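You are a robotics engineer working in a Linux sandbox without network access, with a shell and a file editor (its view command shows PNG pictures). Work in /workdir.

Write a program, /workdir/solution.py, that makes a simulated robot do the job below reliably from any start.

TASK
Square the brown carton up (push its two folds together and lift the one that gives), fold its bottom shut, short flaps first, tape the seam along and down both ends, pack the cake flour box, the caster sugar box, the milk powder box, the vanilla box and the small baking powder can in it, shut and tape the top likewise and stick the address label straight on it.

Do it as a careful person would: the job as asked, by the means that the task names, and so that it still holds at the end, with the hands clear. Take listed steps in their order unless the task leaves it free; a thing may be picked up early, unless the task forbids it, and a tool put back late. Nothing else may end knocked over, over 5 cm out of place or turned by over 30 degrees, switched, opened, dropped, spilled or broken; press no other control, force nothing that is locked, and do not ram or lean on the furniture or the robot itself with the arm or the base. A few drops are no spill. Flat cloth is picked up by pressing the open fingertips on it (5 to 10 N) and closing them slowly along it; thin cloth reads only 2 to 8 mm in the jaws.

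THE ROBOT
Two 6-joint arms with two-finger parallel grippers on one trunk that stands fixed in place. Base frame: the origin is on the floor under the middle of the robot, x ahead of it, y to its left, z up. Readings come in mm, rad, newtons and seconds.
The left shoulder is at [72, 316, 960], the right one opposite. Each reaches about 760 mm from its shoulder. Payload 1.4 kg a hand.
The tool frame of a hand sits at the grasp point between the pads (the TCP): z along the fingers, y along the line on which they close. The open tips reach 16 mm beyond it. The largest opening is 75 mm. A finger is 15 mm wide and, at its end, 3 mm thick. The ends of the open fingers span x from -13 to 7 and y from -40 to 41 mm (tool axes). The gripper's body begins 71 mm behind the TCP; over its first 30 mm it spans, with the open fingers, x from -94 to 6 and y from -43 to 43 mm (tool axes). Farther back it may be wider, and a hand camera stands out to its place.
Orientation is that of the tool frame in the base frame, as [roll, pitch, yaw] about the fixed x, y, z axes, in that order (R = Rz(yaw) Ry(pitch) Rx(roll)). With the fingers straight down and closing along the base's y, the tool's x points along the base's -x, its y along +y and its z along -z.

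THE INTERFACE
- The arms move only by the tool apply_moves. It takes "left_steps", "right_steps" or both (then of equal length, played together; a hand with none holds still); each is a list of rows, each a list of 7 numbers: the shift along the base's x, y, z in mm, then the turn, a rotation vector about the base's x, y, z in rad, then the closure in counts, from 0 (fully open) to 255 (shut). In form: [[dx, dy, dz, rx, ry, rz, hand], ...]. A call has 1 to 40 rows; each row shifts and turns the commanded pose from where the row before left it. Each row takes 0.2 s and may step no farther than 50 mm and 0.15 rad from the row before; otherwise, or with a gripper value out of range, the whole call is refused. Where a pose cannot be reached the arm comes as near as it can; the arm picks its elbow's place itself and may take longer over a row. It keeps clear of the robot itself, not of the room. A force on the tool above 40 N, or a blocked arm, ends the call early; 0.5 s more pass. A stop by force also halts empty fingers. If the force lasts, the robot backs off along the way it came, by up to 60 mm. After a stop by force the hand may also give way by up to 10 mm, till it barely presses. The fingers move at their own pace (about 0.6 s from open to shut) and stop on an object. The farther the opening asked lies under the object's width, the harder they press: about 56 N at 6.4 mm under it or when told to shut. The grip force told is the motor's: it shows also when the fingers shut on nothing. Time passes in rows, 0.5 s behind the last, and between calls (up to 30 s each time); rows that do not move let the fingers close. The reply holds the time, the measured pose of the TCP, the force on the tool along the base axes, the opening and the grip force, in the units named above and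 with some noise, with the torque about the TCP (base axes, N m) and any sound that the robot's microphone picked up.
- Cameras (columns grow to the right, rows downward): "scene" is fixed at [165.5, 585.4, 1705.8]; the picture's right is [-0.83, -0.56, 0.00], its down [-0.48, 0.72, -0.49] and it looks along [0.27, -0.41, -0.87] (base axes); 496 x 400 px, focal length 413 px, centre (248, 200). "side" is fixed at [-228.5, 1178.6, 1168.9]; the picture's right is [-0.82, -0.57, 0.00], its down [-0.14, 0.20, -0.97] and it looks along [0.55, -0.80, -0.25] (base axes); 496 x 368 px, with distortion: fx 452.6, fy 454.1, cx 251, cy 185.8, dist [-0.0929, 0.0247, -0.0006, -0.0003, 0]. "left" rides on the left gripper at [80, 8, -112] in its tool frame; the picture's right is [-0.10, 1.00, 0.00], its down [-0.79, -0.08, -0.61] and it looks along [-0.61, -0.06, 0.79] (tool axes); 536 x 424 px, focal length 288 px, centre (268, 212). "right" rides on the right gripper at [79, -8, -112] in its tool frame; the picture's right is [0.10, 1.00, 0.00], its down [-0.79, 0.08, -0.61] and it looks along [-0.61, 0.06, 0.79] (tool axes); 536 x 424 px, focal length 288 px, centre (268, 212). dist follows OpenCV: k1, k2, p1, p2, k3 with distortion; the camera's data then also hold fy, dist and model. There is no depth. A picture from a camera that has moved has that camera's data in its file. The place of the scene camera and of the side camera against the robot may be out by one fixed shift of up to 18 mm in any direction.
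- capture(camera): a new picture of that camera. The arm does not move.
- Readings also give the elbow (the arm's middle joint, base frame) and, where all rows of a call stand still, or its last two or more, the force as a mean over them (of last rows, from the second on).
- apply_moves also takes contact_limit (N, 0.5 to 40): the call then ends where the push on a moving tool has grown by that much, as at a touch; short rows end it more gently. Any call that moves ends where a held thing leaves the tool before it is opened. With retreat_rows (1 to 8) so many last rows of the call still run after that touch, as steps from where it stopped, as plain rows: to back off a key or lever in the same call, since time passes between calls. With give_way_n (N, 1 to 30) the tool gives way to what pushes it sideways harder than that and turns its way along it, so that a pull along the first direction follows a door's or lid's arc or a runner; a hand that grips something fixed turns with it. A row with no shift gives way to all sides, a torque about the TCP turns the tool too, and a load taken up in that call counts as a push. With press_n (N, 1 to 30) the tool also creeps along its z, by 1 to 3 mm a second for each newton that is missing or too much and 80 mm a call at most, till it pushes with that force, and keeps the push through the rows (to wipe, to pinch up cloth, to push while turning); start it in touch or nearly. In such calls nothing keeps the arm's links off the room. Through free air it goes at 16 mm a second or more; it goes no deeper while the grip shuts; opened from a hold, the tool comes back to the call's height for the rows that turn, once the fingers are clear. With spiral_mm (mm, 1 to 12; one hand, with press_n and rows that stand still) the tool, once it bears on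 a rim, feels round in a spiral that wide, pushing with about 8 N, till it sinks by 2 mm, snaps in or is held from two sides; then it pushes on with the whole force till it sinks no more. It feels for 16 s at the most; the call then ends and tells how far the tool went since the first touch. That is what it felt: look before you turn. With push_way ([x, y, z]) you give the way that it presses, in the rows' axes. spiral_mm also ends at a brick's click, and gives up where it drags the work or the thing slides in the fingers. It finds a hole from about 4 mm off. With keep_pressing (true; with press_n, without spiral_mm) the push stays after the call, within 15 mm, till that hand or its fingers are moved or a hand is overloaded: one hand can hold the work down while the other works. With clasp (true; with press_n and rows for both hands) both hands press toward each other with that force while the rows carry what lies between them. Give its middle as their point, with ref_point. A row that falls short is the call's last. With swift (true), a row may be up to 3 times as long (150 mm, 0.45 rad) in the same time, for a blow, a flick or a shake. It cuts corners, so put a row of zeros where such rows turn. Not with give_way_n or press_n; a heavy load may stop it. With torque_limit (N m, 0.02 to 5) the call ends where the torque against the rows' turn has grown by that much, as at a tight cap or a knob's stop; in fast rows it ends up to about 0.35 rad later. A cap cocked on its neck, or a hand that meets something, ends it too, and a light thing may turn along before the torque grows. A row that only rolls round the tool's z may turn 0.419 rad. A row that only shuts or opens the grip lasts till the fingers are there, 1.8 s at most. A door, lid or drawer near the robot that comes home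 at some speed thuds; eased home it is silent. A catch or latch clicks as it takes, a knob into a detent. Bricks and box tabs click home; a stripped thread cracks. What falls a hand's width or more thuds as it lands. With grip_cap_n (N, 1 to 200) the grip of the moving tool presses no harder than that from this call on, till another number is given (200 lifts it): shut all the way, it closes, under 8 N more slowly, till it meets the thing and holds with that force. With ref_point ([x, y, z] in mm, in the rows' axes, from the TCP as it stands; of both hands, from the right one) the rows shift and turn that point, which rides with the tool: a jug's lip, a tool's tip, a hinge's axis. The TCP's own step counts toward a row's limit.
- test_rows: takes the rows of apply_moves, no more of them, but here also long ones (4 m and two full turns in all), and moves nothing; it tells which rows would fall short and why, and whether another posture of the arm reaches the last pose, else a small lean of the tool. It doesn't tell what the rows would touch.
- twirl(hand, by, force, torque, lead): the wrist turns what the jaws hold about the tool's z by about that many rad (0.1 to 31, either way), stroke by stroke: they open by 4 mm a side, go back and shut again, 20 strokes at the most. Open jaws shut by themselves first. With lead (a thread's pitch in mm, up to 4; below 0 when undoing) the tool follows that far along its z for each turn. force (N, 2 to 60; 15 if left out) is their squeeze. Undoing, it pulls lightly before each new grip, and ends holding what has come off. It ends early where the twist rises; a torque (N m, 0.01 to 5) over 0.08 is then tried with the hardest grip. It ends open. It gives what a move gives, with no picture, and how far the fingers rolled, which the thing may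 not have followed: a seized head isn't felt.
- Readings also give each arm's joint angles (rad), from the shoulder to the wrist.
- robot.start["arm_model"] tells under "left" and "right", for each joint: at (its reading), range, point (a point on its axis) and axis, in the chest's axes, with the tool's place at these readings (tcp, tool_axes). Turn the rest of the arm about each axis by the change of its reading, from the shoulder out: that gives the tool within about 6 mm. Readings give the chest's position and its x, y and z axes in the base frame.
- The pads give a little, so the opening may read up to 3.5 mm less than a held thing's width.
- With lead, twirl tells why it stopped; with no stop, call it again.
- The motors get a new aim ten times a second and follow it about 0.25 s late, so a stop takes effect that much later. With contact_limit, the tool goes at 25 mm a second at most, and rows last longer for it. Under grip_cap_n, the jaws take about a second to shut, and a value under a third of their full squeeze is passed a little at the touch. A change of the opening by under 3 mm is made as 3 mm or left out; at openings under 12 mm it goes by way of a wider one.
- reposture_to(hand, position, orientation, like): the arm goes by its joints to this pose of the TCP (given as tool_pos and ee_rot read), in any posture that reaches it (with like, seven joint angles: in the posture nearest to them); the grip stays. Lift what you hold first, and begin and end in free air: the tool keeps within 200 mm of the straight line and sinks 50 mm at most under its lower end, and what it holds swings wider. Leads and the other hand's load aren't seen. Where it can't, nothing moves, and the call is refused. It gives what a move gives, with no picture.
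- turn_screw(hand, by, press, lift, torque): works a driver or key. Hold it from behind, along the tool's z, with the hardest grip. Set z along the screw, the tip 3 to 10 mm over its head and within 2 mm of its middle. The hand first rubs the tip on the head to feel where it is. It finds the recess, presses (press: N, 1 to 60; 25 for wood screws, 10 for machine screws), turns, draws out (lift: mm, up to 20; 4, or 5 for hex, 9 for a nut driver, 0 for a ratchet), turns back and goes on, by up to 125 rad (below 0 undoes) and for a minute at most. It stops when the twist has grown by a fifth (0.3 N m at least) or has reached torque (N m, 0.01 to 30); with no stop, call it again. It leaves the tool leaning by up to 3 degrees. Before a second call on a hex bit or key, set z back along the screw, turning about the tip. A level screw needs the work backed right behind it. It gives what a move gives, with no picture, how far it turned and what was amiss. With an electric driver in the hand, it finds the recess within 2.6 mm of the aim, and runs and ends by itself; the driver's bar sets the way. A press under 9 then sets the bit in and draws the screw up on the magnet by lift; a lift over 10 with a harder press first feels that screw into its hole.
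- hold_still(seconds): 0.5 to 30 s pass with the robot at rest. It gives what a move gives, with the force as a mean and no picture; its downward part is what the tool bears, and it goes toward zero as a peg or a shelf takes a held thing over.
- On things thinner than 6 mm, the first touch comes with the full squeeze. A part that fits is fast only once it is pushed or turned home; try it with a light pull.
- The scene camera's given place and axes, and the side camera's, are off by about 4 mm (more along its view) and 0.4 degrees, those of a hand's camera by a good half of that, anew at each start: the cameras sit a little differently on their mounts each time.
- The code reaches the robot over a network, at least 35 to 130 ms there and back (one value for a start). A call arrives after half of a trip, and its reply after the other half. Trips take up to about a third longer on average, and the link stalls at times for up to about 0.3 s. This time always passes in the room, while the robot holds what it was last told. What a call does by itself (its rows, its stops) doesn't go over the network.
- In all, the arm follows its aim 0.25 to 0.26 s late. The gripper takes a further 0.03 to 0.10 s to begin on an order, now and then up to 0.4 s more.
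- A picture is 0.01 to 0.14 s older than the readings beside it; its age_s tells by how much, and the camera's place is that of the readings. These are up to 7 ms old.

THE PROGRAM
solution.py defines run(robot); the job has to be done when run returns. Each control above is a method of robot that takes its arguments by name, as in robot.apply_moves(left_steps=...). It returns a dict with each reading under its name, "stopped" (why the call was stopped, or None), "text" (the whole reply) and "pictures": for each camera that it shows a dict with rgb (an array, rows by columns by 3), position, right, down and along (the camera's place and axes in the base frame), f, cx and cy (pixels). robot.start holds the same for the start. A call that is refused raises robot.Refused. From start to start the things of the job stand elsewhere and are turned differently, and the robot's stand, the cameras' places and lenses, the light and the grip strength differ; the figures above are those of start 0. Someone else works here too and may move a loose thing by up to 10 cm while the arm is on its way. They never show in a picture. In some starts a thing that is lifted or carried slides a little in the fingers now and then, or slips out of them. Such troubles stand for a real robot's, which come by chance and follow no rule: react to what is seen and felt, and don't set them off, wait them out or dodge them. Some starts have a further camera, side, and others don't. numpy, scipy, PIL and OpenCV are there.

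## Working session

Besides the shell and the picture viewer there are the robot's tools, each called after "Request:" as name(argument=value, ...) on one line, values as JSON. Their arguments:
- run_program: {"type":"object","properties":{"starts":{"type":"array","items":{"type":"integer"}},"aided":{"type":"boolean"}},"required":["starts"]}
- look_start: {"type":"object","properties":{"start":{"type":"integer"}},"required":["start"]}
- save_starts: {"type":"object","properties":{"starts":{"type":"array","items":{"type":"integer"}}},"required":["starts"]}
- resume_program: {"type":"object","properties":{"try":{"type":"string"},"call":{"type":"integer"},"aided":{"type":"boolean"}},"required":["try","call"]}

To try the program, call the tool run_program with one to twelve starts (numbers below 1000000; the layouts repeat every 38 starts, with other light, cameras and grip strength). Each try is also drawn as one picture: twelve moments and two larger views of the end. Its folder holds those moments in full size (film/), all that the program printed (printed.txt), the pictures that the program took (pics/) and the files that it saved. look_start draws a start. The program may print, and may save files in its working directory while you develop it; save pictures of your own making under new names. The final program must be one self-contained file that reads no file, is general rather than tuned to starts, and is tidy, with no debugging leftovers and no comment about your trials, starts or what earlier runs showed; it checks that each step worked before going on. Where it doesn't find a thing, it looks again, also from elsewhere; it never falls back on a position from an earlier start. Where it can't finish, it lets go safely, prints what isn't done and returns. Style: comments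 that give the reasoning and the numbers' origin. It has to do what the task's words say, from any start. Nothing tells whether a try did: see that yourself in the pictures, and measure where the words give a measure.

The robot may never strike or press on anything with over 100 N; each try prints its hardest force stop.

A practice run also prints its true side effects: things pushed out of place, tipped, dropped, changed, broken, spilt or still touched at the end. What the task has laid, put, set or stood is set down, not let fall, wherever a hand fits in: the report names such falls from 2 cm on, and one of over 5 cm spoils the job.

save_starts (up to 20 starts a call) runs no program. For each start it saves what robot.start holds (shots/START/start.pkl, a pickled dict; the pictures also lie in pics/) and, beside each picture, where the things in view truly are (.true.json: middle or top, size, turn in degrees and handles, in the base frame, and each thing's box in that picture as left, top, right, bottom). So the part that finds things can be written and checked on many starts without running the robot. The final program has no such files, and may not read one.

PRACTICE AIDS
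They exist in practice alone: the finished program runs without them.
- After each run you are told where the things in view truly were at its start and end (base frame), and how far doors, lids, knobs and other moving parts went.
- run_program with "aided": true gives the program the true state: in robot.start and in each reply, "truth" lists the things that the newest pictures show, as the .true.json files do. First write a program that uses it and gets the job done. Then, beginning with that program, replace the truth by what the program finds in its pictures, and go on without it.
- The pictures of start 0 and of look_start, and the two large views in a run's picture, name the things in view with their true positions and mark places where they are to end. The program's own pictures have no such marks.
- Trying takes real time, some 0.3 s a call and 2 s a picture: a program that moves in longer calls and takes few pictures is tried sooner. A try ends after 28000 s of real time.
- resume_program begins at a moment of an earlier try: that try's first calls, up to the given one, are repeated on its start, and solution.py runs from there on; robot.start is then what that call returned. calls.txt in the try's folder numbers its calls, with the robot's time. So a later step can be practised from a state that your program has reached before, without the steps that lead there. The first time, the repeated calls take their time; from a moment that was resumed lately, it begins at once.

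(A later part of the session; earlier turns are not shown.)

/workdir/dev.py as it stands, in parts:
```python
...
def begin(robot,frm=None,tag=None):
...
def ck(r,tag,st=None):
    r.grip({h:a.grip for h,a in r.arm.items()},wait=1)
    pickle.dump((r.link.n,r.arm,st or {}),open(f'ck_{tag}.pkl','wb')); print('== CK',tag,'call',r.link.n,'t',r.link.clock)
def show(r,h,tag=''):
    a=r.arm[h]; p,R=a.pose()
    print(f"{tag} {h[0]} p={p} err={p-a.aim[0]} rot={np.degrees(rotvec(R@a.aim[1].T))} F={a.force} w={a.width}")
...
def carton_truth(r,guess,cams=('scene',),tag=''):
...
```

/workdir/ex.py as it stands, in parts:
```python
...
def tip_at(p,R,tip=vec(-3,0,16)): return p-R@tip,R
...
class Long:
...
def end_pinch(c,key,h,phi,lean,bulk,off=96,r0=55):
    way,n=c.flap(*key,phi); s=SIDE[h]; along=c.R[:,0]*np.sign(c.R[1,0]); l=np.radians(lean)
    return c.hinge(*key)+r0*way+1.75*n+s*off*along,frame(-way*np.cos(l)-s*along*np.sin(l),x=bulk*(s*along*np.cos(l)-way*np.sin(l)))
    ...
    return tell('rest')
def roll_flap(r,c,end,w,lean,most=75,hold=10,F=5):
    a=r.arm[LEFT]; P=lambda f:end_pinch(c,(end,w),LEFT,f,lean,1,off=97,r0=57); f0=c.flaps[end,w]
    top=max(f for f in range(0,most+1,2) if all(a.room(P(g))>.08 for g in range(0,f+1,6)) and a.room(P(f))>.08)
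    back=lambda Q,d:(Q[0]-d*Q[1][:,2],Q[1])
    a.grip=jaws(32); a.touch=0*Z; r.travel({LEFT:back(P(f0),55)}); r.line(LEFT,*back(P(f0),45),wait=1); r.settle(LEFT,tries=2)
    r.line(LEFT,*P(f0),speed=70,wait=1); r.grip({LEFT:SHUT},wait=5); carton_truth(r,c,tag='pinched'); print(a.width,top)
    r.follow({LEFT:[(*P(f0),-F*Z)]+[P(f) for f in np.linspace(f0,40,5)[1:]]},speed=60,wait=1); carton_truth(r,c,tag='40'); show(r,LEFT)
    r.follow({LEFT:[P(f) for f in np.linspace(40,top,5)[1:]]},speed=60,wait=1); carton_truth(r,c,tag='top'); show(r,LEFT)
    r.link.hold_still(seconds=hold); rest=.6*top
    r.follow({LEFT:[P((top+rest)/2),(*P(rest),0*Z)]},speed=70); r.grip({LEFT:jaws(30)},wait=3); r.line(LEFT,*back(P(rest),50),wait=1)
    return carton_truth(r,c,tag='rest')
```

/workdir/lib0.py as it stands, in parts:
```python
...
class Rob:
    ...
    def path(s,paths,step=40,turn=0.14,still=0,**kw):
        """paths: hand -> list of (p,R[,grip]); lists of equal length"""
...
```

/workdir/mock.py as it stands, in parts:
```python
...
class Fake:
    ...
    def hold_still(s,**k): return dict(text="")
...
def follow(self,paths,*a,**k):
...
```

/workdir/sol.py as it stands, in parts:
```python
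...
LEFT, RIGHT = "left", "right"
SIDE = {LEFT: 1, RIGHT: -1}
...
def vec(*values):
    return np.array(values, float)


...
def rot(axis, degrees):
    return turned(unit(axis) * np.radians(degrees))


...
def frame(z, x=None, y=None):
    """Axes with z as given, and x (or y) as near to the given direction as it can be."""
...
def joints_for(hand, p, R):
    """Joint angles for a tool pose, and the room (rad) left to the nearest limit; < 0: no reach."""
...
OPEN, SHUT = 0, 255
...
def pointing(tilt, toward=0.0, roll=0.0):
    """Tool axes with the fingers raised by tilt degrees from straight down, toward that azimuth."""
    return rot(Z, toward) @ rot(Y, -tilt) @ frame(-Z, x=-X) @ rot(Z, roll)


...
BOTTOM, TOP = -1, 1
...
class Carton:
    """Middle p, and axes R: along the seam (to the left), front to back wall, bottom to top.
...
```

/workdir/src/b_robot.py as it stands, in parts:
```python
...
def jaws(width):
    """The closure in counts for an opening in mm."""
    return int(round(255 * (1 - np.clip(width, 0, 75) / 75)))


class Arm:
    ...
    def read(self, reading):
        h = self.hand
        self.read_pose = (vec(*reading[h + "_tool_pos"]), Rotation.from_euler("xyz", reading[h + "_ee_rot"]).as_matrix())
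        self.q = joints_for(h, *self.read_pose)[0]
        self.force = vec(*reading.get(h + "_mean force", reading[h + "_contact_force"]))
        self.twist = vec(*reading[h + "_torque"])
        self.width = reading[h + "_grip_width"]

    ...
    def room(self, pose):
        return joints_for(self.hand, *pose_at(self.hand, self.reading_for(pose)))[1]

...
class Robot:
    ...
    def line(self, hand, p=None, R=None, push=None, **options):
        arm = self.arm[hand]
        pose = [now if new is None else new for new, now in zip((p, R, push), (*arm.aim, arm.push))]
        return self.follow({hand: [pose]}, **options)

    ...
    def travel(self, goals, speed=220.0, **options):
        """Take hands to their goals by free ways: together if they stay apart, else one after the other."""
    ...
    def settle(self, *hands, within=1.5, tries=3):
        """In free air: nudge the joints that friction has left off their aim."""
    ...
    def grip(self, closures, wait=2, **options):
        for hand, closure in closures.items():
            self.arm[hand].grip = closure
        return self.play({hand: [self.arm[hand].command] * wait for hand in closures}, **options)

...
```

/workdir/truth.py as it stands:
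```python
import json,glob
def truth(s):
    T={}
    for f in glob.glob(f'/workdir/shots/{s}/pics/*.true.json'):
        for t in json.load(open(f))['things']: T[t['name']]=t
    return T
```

```bash
cd /workdir
python3 - <<'E'
s=open('ex.py').read()
i=s.index('def roll_flap')
s=s[:i]+'''def astride(c,end,h,off,z,lean,tilt=0,shift=0):
    g=Long(c,end); s=SIDE[h]; l=np.radians(lean)
    return tip_at(g.top+off*g.along+shift*g.out+(3.5+z)*Z,rot(g.along,-tilt)@frame(-Z*np.cos(l)-s*g.along*np.sin(l),x=s*g.along),vec(7,0,16))
def roll_flap(r,c,end,w,lean,most=75,F=5):
    a=r.arm[LEFT]; P=lambda f:end_pinch(c,(end,w),LEFT,f,lean,1,off=98,r0=55); f0=c.flaps[end,w]
    top=max(f for f in range(0,most+1,2) if all(a.room(P(g))>.06 for g in range(0,f+1,6)) and a.room(P(f))>.06)
    a.grip=jaws(32); a.touch=0*Z; r.travel({LEFT:back(P(f0),55)}); r.line(LEFT,*back(P(f0),45),wait=1); r.settle(LEFT,tries=2)
    r.line(LEFT,*P(f0),speed=70,wait=1); r.grip({LEFT:SHUT},wait=5); print(a.width,top)
    r.follow({LEFT:[(*P(f0),-F*Z)]+[P(f) for f in np.linspace(f0,top,8)[1:]]},speed=60,wait=1); d=carton_truth(r,c,tag='top'); show(r,LEFT)
    return d,P,top
def back(Q,d): return Q[0]-d*Q[1][:,2],Q[1]
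def long8(r,c,end):
    g=Long(c,end); Rr=r.arm[RIGHT]
    d,P,top=roll_flap(r,c,end,g.near,76); r.link.hold_still(seconds=5); rest=.58*top
    r.follow({LEFT:[P((top+rest)/2),(*P(rest),0*Z)]},speed=70); r.grip({LEFT:jaws(30)},wait=3); r.line(LEFT,*back(P(rest),50),wait=1)
    c=carton_truth(r,c,tag='rest')
    c,P,top=roll_flap(r,c,end,g.far,82,54)
    A=lambda z,t=0,s=0:astride(c,end,RIGHT,-25,z,15,t,s)
    Rr.grip=OPEN; Rr.touch=vec(7,0,16); r.travel({RIGHT:A(75,10,-4)}); r.settle(RIGHT,tries=1)
    r.line(RIGHT,*A(36,4,-4),speed=70,wait=1); r.grip({RIGHT:jaws(55)}); carton_truth(r,c,tag='astride')
    r.arm[LEFT].grip=jaws(26); r.follow({LEFT:[(*P(top),0*Z)]},wait=2); r.line(LEFT,*back(P(top),50),wait=1); carton_truth(r,c,tag='handed')
    Rr.grip=jaws(36); r.line(RIGHT,*A(24),-8*Z,speed=50,wait=1); carton_truth(r,c,tag='z24'); show(r,RIGHT)
    Rr.grip=jaws(26); r.line(RIGHT,*A(0),-12*Z,speed=50,wait=1); carton_truth(r,c,tag='z0'); show(r,RIGHT)
    r.line(RIGHT,*A(0),-17*Z,speed=50,wait=1); carton_truth(r,c,tag='17N'); show(r,RIGHT)
    r.link.hold_still(seconds=10)
    for F in (14,11,8): r.line(RIGHT,*A(0),-F*Z,speed=50,wait=2); carton_truth(r,c,tag='%dN'%F); show(r,RIGHT)
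    Rr.grip=jaws(50); r.follow({RIGHT:[(*A(30),0*Z),A(75,10)]},speed=70,wait=1)
    return carton_truth(r,c,tag='rest')
'''
open('ex.py','w').write(s)
E
cat > solution.py <<'E'
import sys; sys.path.insert(0,'/workdir')
from ex import *
def run(robot):
    r,st=begin(robot,'039','short'); c=st['c']; g=Long(c,BOTTOM)
    r.travel({RIGHT:(vec(300,-330,1050),pointing(20,0))})
    c=st['c']=long8(r,c,BOTTOM); ck(r,'long',st)
E
python3 -O mock.py 1 | grep -v " p="
```

```text
  File "/workdir/solution.py", line 6, in run
    c=st['c']=long8(r,c,BOTTOM); ck(r,'long',st)
              ~~~~~^^^^^^^^^^^^
  File "/workdir/ex.py", line 337, in long8
    Rr.grip=jaws(36); r.line(RIGHT,*A(24),-8*Z,speed=50,wait=1); carton_truth(r,c,tag='z24'); show(r,RIGHT)
                      ~~~~~~^^^^^^^^^^^^^^^^^^^^^^^^^^^^^^^^^^^
  File "/workdir/sol.py", line 325, in line
    return self.follow({hand: [pose]}, **options)
           ~~~~~~~~~~~^^^^^^^^^^^^^^^^^^^^^^^^^^^
  File "/workdir/mock.py", line 31, in follow
    return _f(self,paths,*a,**k)
  File "/workdir/sol.py", line 296, in follow
    raise Trouble(f"the {hand} arm cannot reach {np.round(pose[0])}")
sol.Trouble: the right arm cannot reach [426.  11. 968.]

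0.0 74
   near roll_flap 324 {'l|carton': -2}
top
   ! 117 hold_still 
rest
0.0 54
   near roll_flap 324 {'l|carton': -2}
top
astride
handed
```

Request:
resume_program(try="039_start36", call=116, aided=true)

```text
start 36: the program crashed; ended at 261 s after 28 calls; force stops 0; side effects: kit carton back bottom is still touched; kit carton front bottom is still touched; picture: runs/049_start36/film.png
truly, at the start (base frame, mm): brown carton middle [423.0, 95.0, 742.0], turned -88.0 degrees; cake flour box middle [457.0, 333.0, 764.0], turned -170.0 degrees; brown carton inside top [379.0, 94.0, 818.0], turned -88.0 degrees; caster sugar box middle [442.0, 417.0, 761.0], turned -170.0 degrees; milk powder box middle [472.0, 500.0, 759.0], turned -170.0 degrees; vanilla box middle [455.0, 566.0, 758.0], turned -170.0 degrees; small baking powder can middle [365.0, 514.0, 764.0], turned -170.0 degrees; address label middle [393.0, -417.0, 823.0], turned -88.0 degrees; brown carton back bottom flap middle [338.0, -57.0, 751.0], turned to 0.0 degrees (shut 90.0, open 0.0); brown carton front bottom flap middle [334.0, 92.0, 742.0], turned to 0.0 degrees (shut 90.0, open 0.0); brown carton left bottom flap middle [337.0, 128.0, 748.0], turned to 0.0 degrees (shut 90.0, open 0.0); brown carton back wall middle [427.0, -55.0, 751.0], turned to 178.0 degrees (shut 90.0, open 0.0); brown carton left wall middle [422.0, 130.0, 748.0], turned to 2.0 degrees (shut 90.0, open 0.0); brown carton back top flap middle [516.0, -53.0, 751.0], turned to 0.0 degrees (shut 90.0, open 0.0); brown carton front top flap middle [512.0, 97.0, 742.0], turned to 0.0 degrees (shut 90.0, open 0.0); brown carton left top flap middle [507.0, 132.0, 748.0], turned to 0.0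 degrees (shut 90.0, open 0.0)
truly, at the end (base frame, mm): brown carton middle [370.0, 7.0, 866.0], turned -60.0 degrees; cake flour box middle [457.0, 333.0, 764.0], turned -170.0 degrees; brown carton inside top [437.0, 45.0, 911.0], turned -60.0 degrees; caster sugar box middle [442.0, 417.0, 761.0], turned -170.0 degrees; milk powder box middle [472.0, 500.0, 759.0], turned -170.0 degrees; vanilla box middle [455.0, 566.0, 758.0], turned -170.0 degrees; small baking powder can middle [365.0, 514.0, 764.0], turned -170.0 degrees; address label middle [393.0, -417.0, 823.0], turned -88.0 degrees; brown carton front bottom flap middle [395.0, 21.0, 942.0], turned to 49.1 degrees (shut 90.0, open 0.0); brown carton back bottom flap middle [478.0, 66.0, 939.0], turned to 54.3 degrees (shut 90.0, open 0.0); brown carton right bottom flap middle [475.0, -19.0, 915.0], turned to 87.8 degrees (shut 90.0, open 0.0); brown carton left bottom flap middle [400.0, 108.0, 915.0], turned to 87.4 degrees (shut 90.0, open 0.0); brown carton left wall middle [382.0, 141.0, 866.0], turned to 89.2 degrees (shut 90.0, open 0.0); brown carton right wall middle [493.0, -53.0, 866.0], turned to 89.2 degrees (shut 90.0, open 0.0); brown carton back wall middle [505.0, 82.0, 866.0], turned to 90.8 degrees (shut 90.0, open 0.0); brown carton left top flap middle [382.0, 141.0, 782.0], turned to 0.0 degrees (shut 90.0, open 0.0)
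truly, parts that move: brown carton back bottom flap turns from 90 (shut) to 0 (open) degrees: 0 at the start, 0 to 55 on the way, 54.3 at the end; brown carton front bottom flap turns from 90 (shut) to 0 (open) degrees: 0 at the start, -0.6 to 72.3 on the way, 49.1 at the end; brown carton left bottom flap turns from 90 (shut) to 0 (open) degrees: 0 at the start, 0 to 88.6 on the way, 87.4 at the end; brown carton back wall turns from 90 (shut) to 0 (open) degrees: 178 at the start, 90.1 to 178 on the way, 90.8 at the end; brown carton left wall turns from 90 (shut) to 0 (open) degrees: 2 at the start, 2 to 89.9 on the way, 89.2 at the end; brown carton back top flap turns from 90 (shut) to 0 (open) degrees: 0 at the start, 0 to 1.6 on the way, 1.6 at the end; brown carton front top flap turns from 90 (shut) to 0 (open) degrees: 0 at the start, -0.1 to 0.6 on the way, 0.4 at the end; brown carton left top flap turns from 90 (shut) to 0 (open) degrees: 0 at the start, 0 to 0 on the way, 0 at the end
Traceback (most recent call last):
  File "solution.py", line 6, in run
    c=st['c']=long8(r,c,BOTTOM); ck(r,'long',st)
              ~~~~~^^^^^^^^^^^^
  File "/workdir/ex.py", line 337, in long8
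    Rr.grip=jaws(36); r.line(RIGHT,*A(24),-8*Z,speed=50,wait=1); carton_truth(r,c,tag='z24'); show(r,RIGHT)
                      ~~~~~~^^^^^^^^^^^^^^^^^^^^^^^^^^^^^^^^^^^
  File "/workdir/sol.py", line 325, in line
    return self.follow({hand: [pose]}, **options)
           ~~~~~~~~~~~^^^^^^^^^^^^^^^^^^^^^^^^^^^
  File "/workdir/sol.py", line 296, in follow
    raise Trouble(f"the {hand} arm cannot reach {np.round(pose[0])}")
sol.Trouble: the right arm cannot reach [425.  10. 968.]
```

```bash
cd /workdir; cat $(ls -d runs/* | tail -1)/log.txt
```

```text
2.4 74
top #125 p [418.7  32.3 866.5] along az 117 el 0 top pitch -90 skew 89.9 bl=89 bf=72 br=88 tb=2 res 0.6/7
 l p=[352.3 109.4 932.2] err=[-1.9 -1.8 -1.3] rot=[ 0.3 -0.9 -0.8] F=[-2.8 -0.5  5.7] w=2.4
rest #130 p [420.9  34.  866.4] along az 118 el 0 top pitch -90 skew 88.2 bl=88 bf=41 br=85 tb=1 res 0.8/7
2.7 54
top #136 p [417.   31.  866.4] along az 119 el 0 top pitch -90 skew 89.2 bl=87 bb=54 bf=40 br=88 res 0.5/7
 l p=[402.1 132.6 949. ] err=[-2.  -0.6 -1.7] rot=[-0.4  0.2 -0.1] F=[0.4 2.3 7.7] w=2.7
astride #141 p [421.2  33.3 866.3] along az 120 el 0 top pitch -90 skew 89.2 bl=88 bf=49 bb=55 br=88 tb=2 res 0.5/6
handed #144 p [421.4  33.2 866.3] along az 120 el 0 top pitch -90 skew 89.2 bf=49 bb=54 br=88 bl=87 res 0.6/6
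```

```bash
cd /workdir; cat > t10.py <<'E'
from ex import *
end=BOTTOM
for px,py,az,z in ((418,31,116,866.3),(450,-40,112,866.3),(420,0,115,797.5),(480,100,110,797.5)):
  c=Carton(vec(px,py,z),rot(Z,az)@rot(X,180)); g=Long(c,BOTTOM); print(px,py,az,z)
  for h in SIDE:
    for off in (0,50):
      print(' ',h,off,*['%d:%s'%(lean,[round(57*joints_for(h,*astride(c,end,h,SIDE[h]*off,zz,lean,t))[1]) for zz,t in ((70,8),(36,0),(0,0))]) for lean in (0,15,30,45)])
E
python3 t10.py
```

```text
418 31 116 866.3
  left 0 0:[-19, -16, -13] 15:[10, 13, 22] 30:[36, 38, 46] 45:[58, 61, 65]
  left 50 0:[-6, -3, 7] 15:[18, 20, 28] 30:[38, 40, 48] 45:[57, 60, 57]
  right 0 0:[-15, -22, -13] 15:[-10, -13, -4] 30:[4, -6, 6] 45:[12, 4, 14]
  right 50 0:[-14, -17, -10] 15:[-1, -15, 1] 30:[4, -7, 6] 45:[4, -4, 6]
450 -40 112 866.3
  left 0 0:[-53, -52, -44] 15:[-23, -22, -13] 30:[10, 11, 21] 45:[44, 45, 55]
  left 50 0:[-30, -29, -20] 15:[-1, 0, 10] 30:[30, 31, 42] 45:[56, 58, 63]
  right 0 0:[-8, -17, -4] 15:[1, -11, 4] 30:[6, -3, 8] 45:[7, 0, 9]
  right 50 0:[-1, -14, 1] 15:[2, -8, 4] 30:[2, -7, 4] 45:[-2, -10, 0]
420 0 115 797.5
  left 0 0:[-12, -11, -5] 15:[20, 20, 28] 30:[50, 51, 58] 45:[67, 66, 63]
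  left 50 0:[9, 10, 18] 15:[32, 33, 40] 30:[53, 54, 62] 45:[57, 56, 52]
  right 0 0:[14, 5, 12] 15:[21, 14, 21] 30:[26, 19, 26] 45:[28, 21, 28]
  right 50 0:[18, 10, 18] 15:[21, 14, 22] 30:[23, 15, 23] 45:[20, 14, 21]
480 100 110 797.5
  left 0 0:[0, -9, 2] 15:[26, 20, 28] 30:[45, 43, 50] 45:[58, 53, 53]
  left 50 0:[14, 11, 18] 15:[31, 28, 35] 30:[46, 43, 51] 45:[54, 50, 50]
  right 0 0:[-48, -58, -53] 15:[-32, -44, -37] 30:[-18, -29, -23] 45:[-5, -16, -11]
  right 50 0:[-35, -46, -41] 15:[-23, -35, -28] 30:[-12, -24, -17] 45:[-3, -14, -8]
```

```bash
cd /workdir && ls && cat solution.py && wc -l src/*.py ex.py dev.py geo.py mock.py
```

```text
__pycache__
ba.py
ba_008_start3.pkl
ba_008_start36.pkl
big3.pkl
big36.pkl
boxfit.py
build.py
crop.py
dev.py
ex.py
g.py
geo.py
gshape.py
kfit.py
kfit2.py
kin.py
lagf.py
lib0.py
mock.py
montage.py
mv.py
pics
rect.py
runs
shots
sid.py
sid2.pkl
sid2.py
sol.py
solution.py
src
start0
t1.py
t10.py
t2.py
t3.py
t4.py
t5.py
t6.py
t7.py
t7b.py
t8.py
t9.py
t_cal.py
truth.py
v
import sys; sys.path.insert(0,'/workdir')
from ex import *
def run(robot):
    r,st=begin(robot,'039','short'); c=st['c']; g=Long(c,BOTTOM)
    r.travel({RIGHT:(vec(300,-330,1050),pointing(20,0))})
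    c=st['c']=long8(r,c,BOTTOM); ck(r,'long',st)
  157 src/a_base.py
  245 src/b_robot.py
  118 src/b_room.py
  176 src/c_calib.py
   49 src/d_carton.py
  343 ex.py
  100 dev.py
   66 geo.py
   36 mock.py
 1290 total
```

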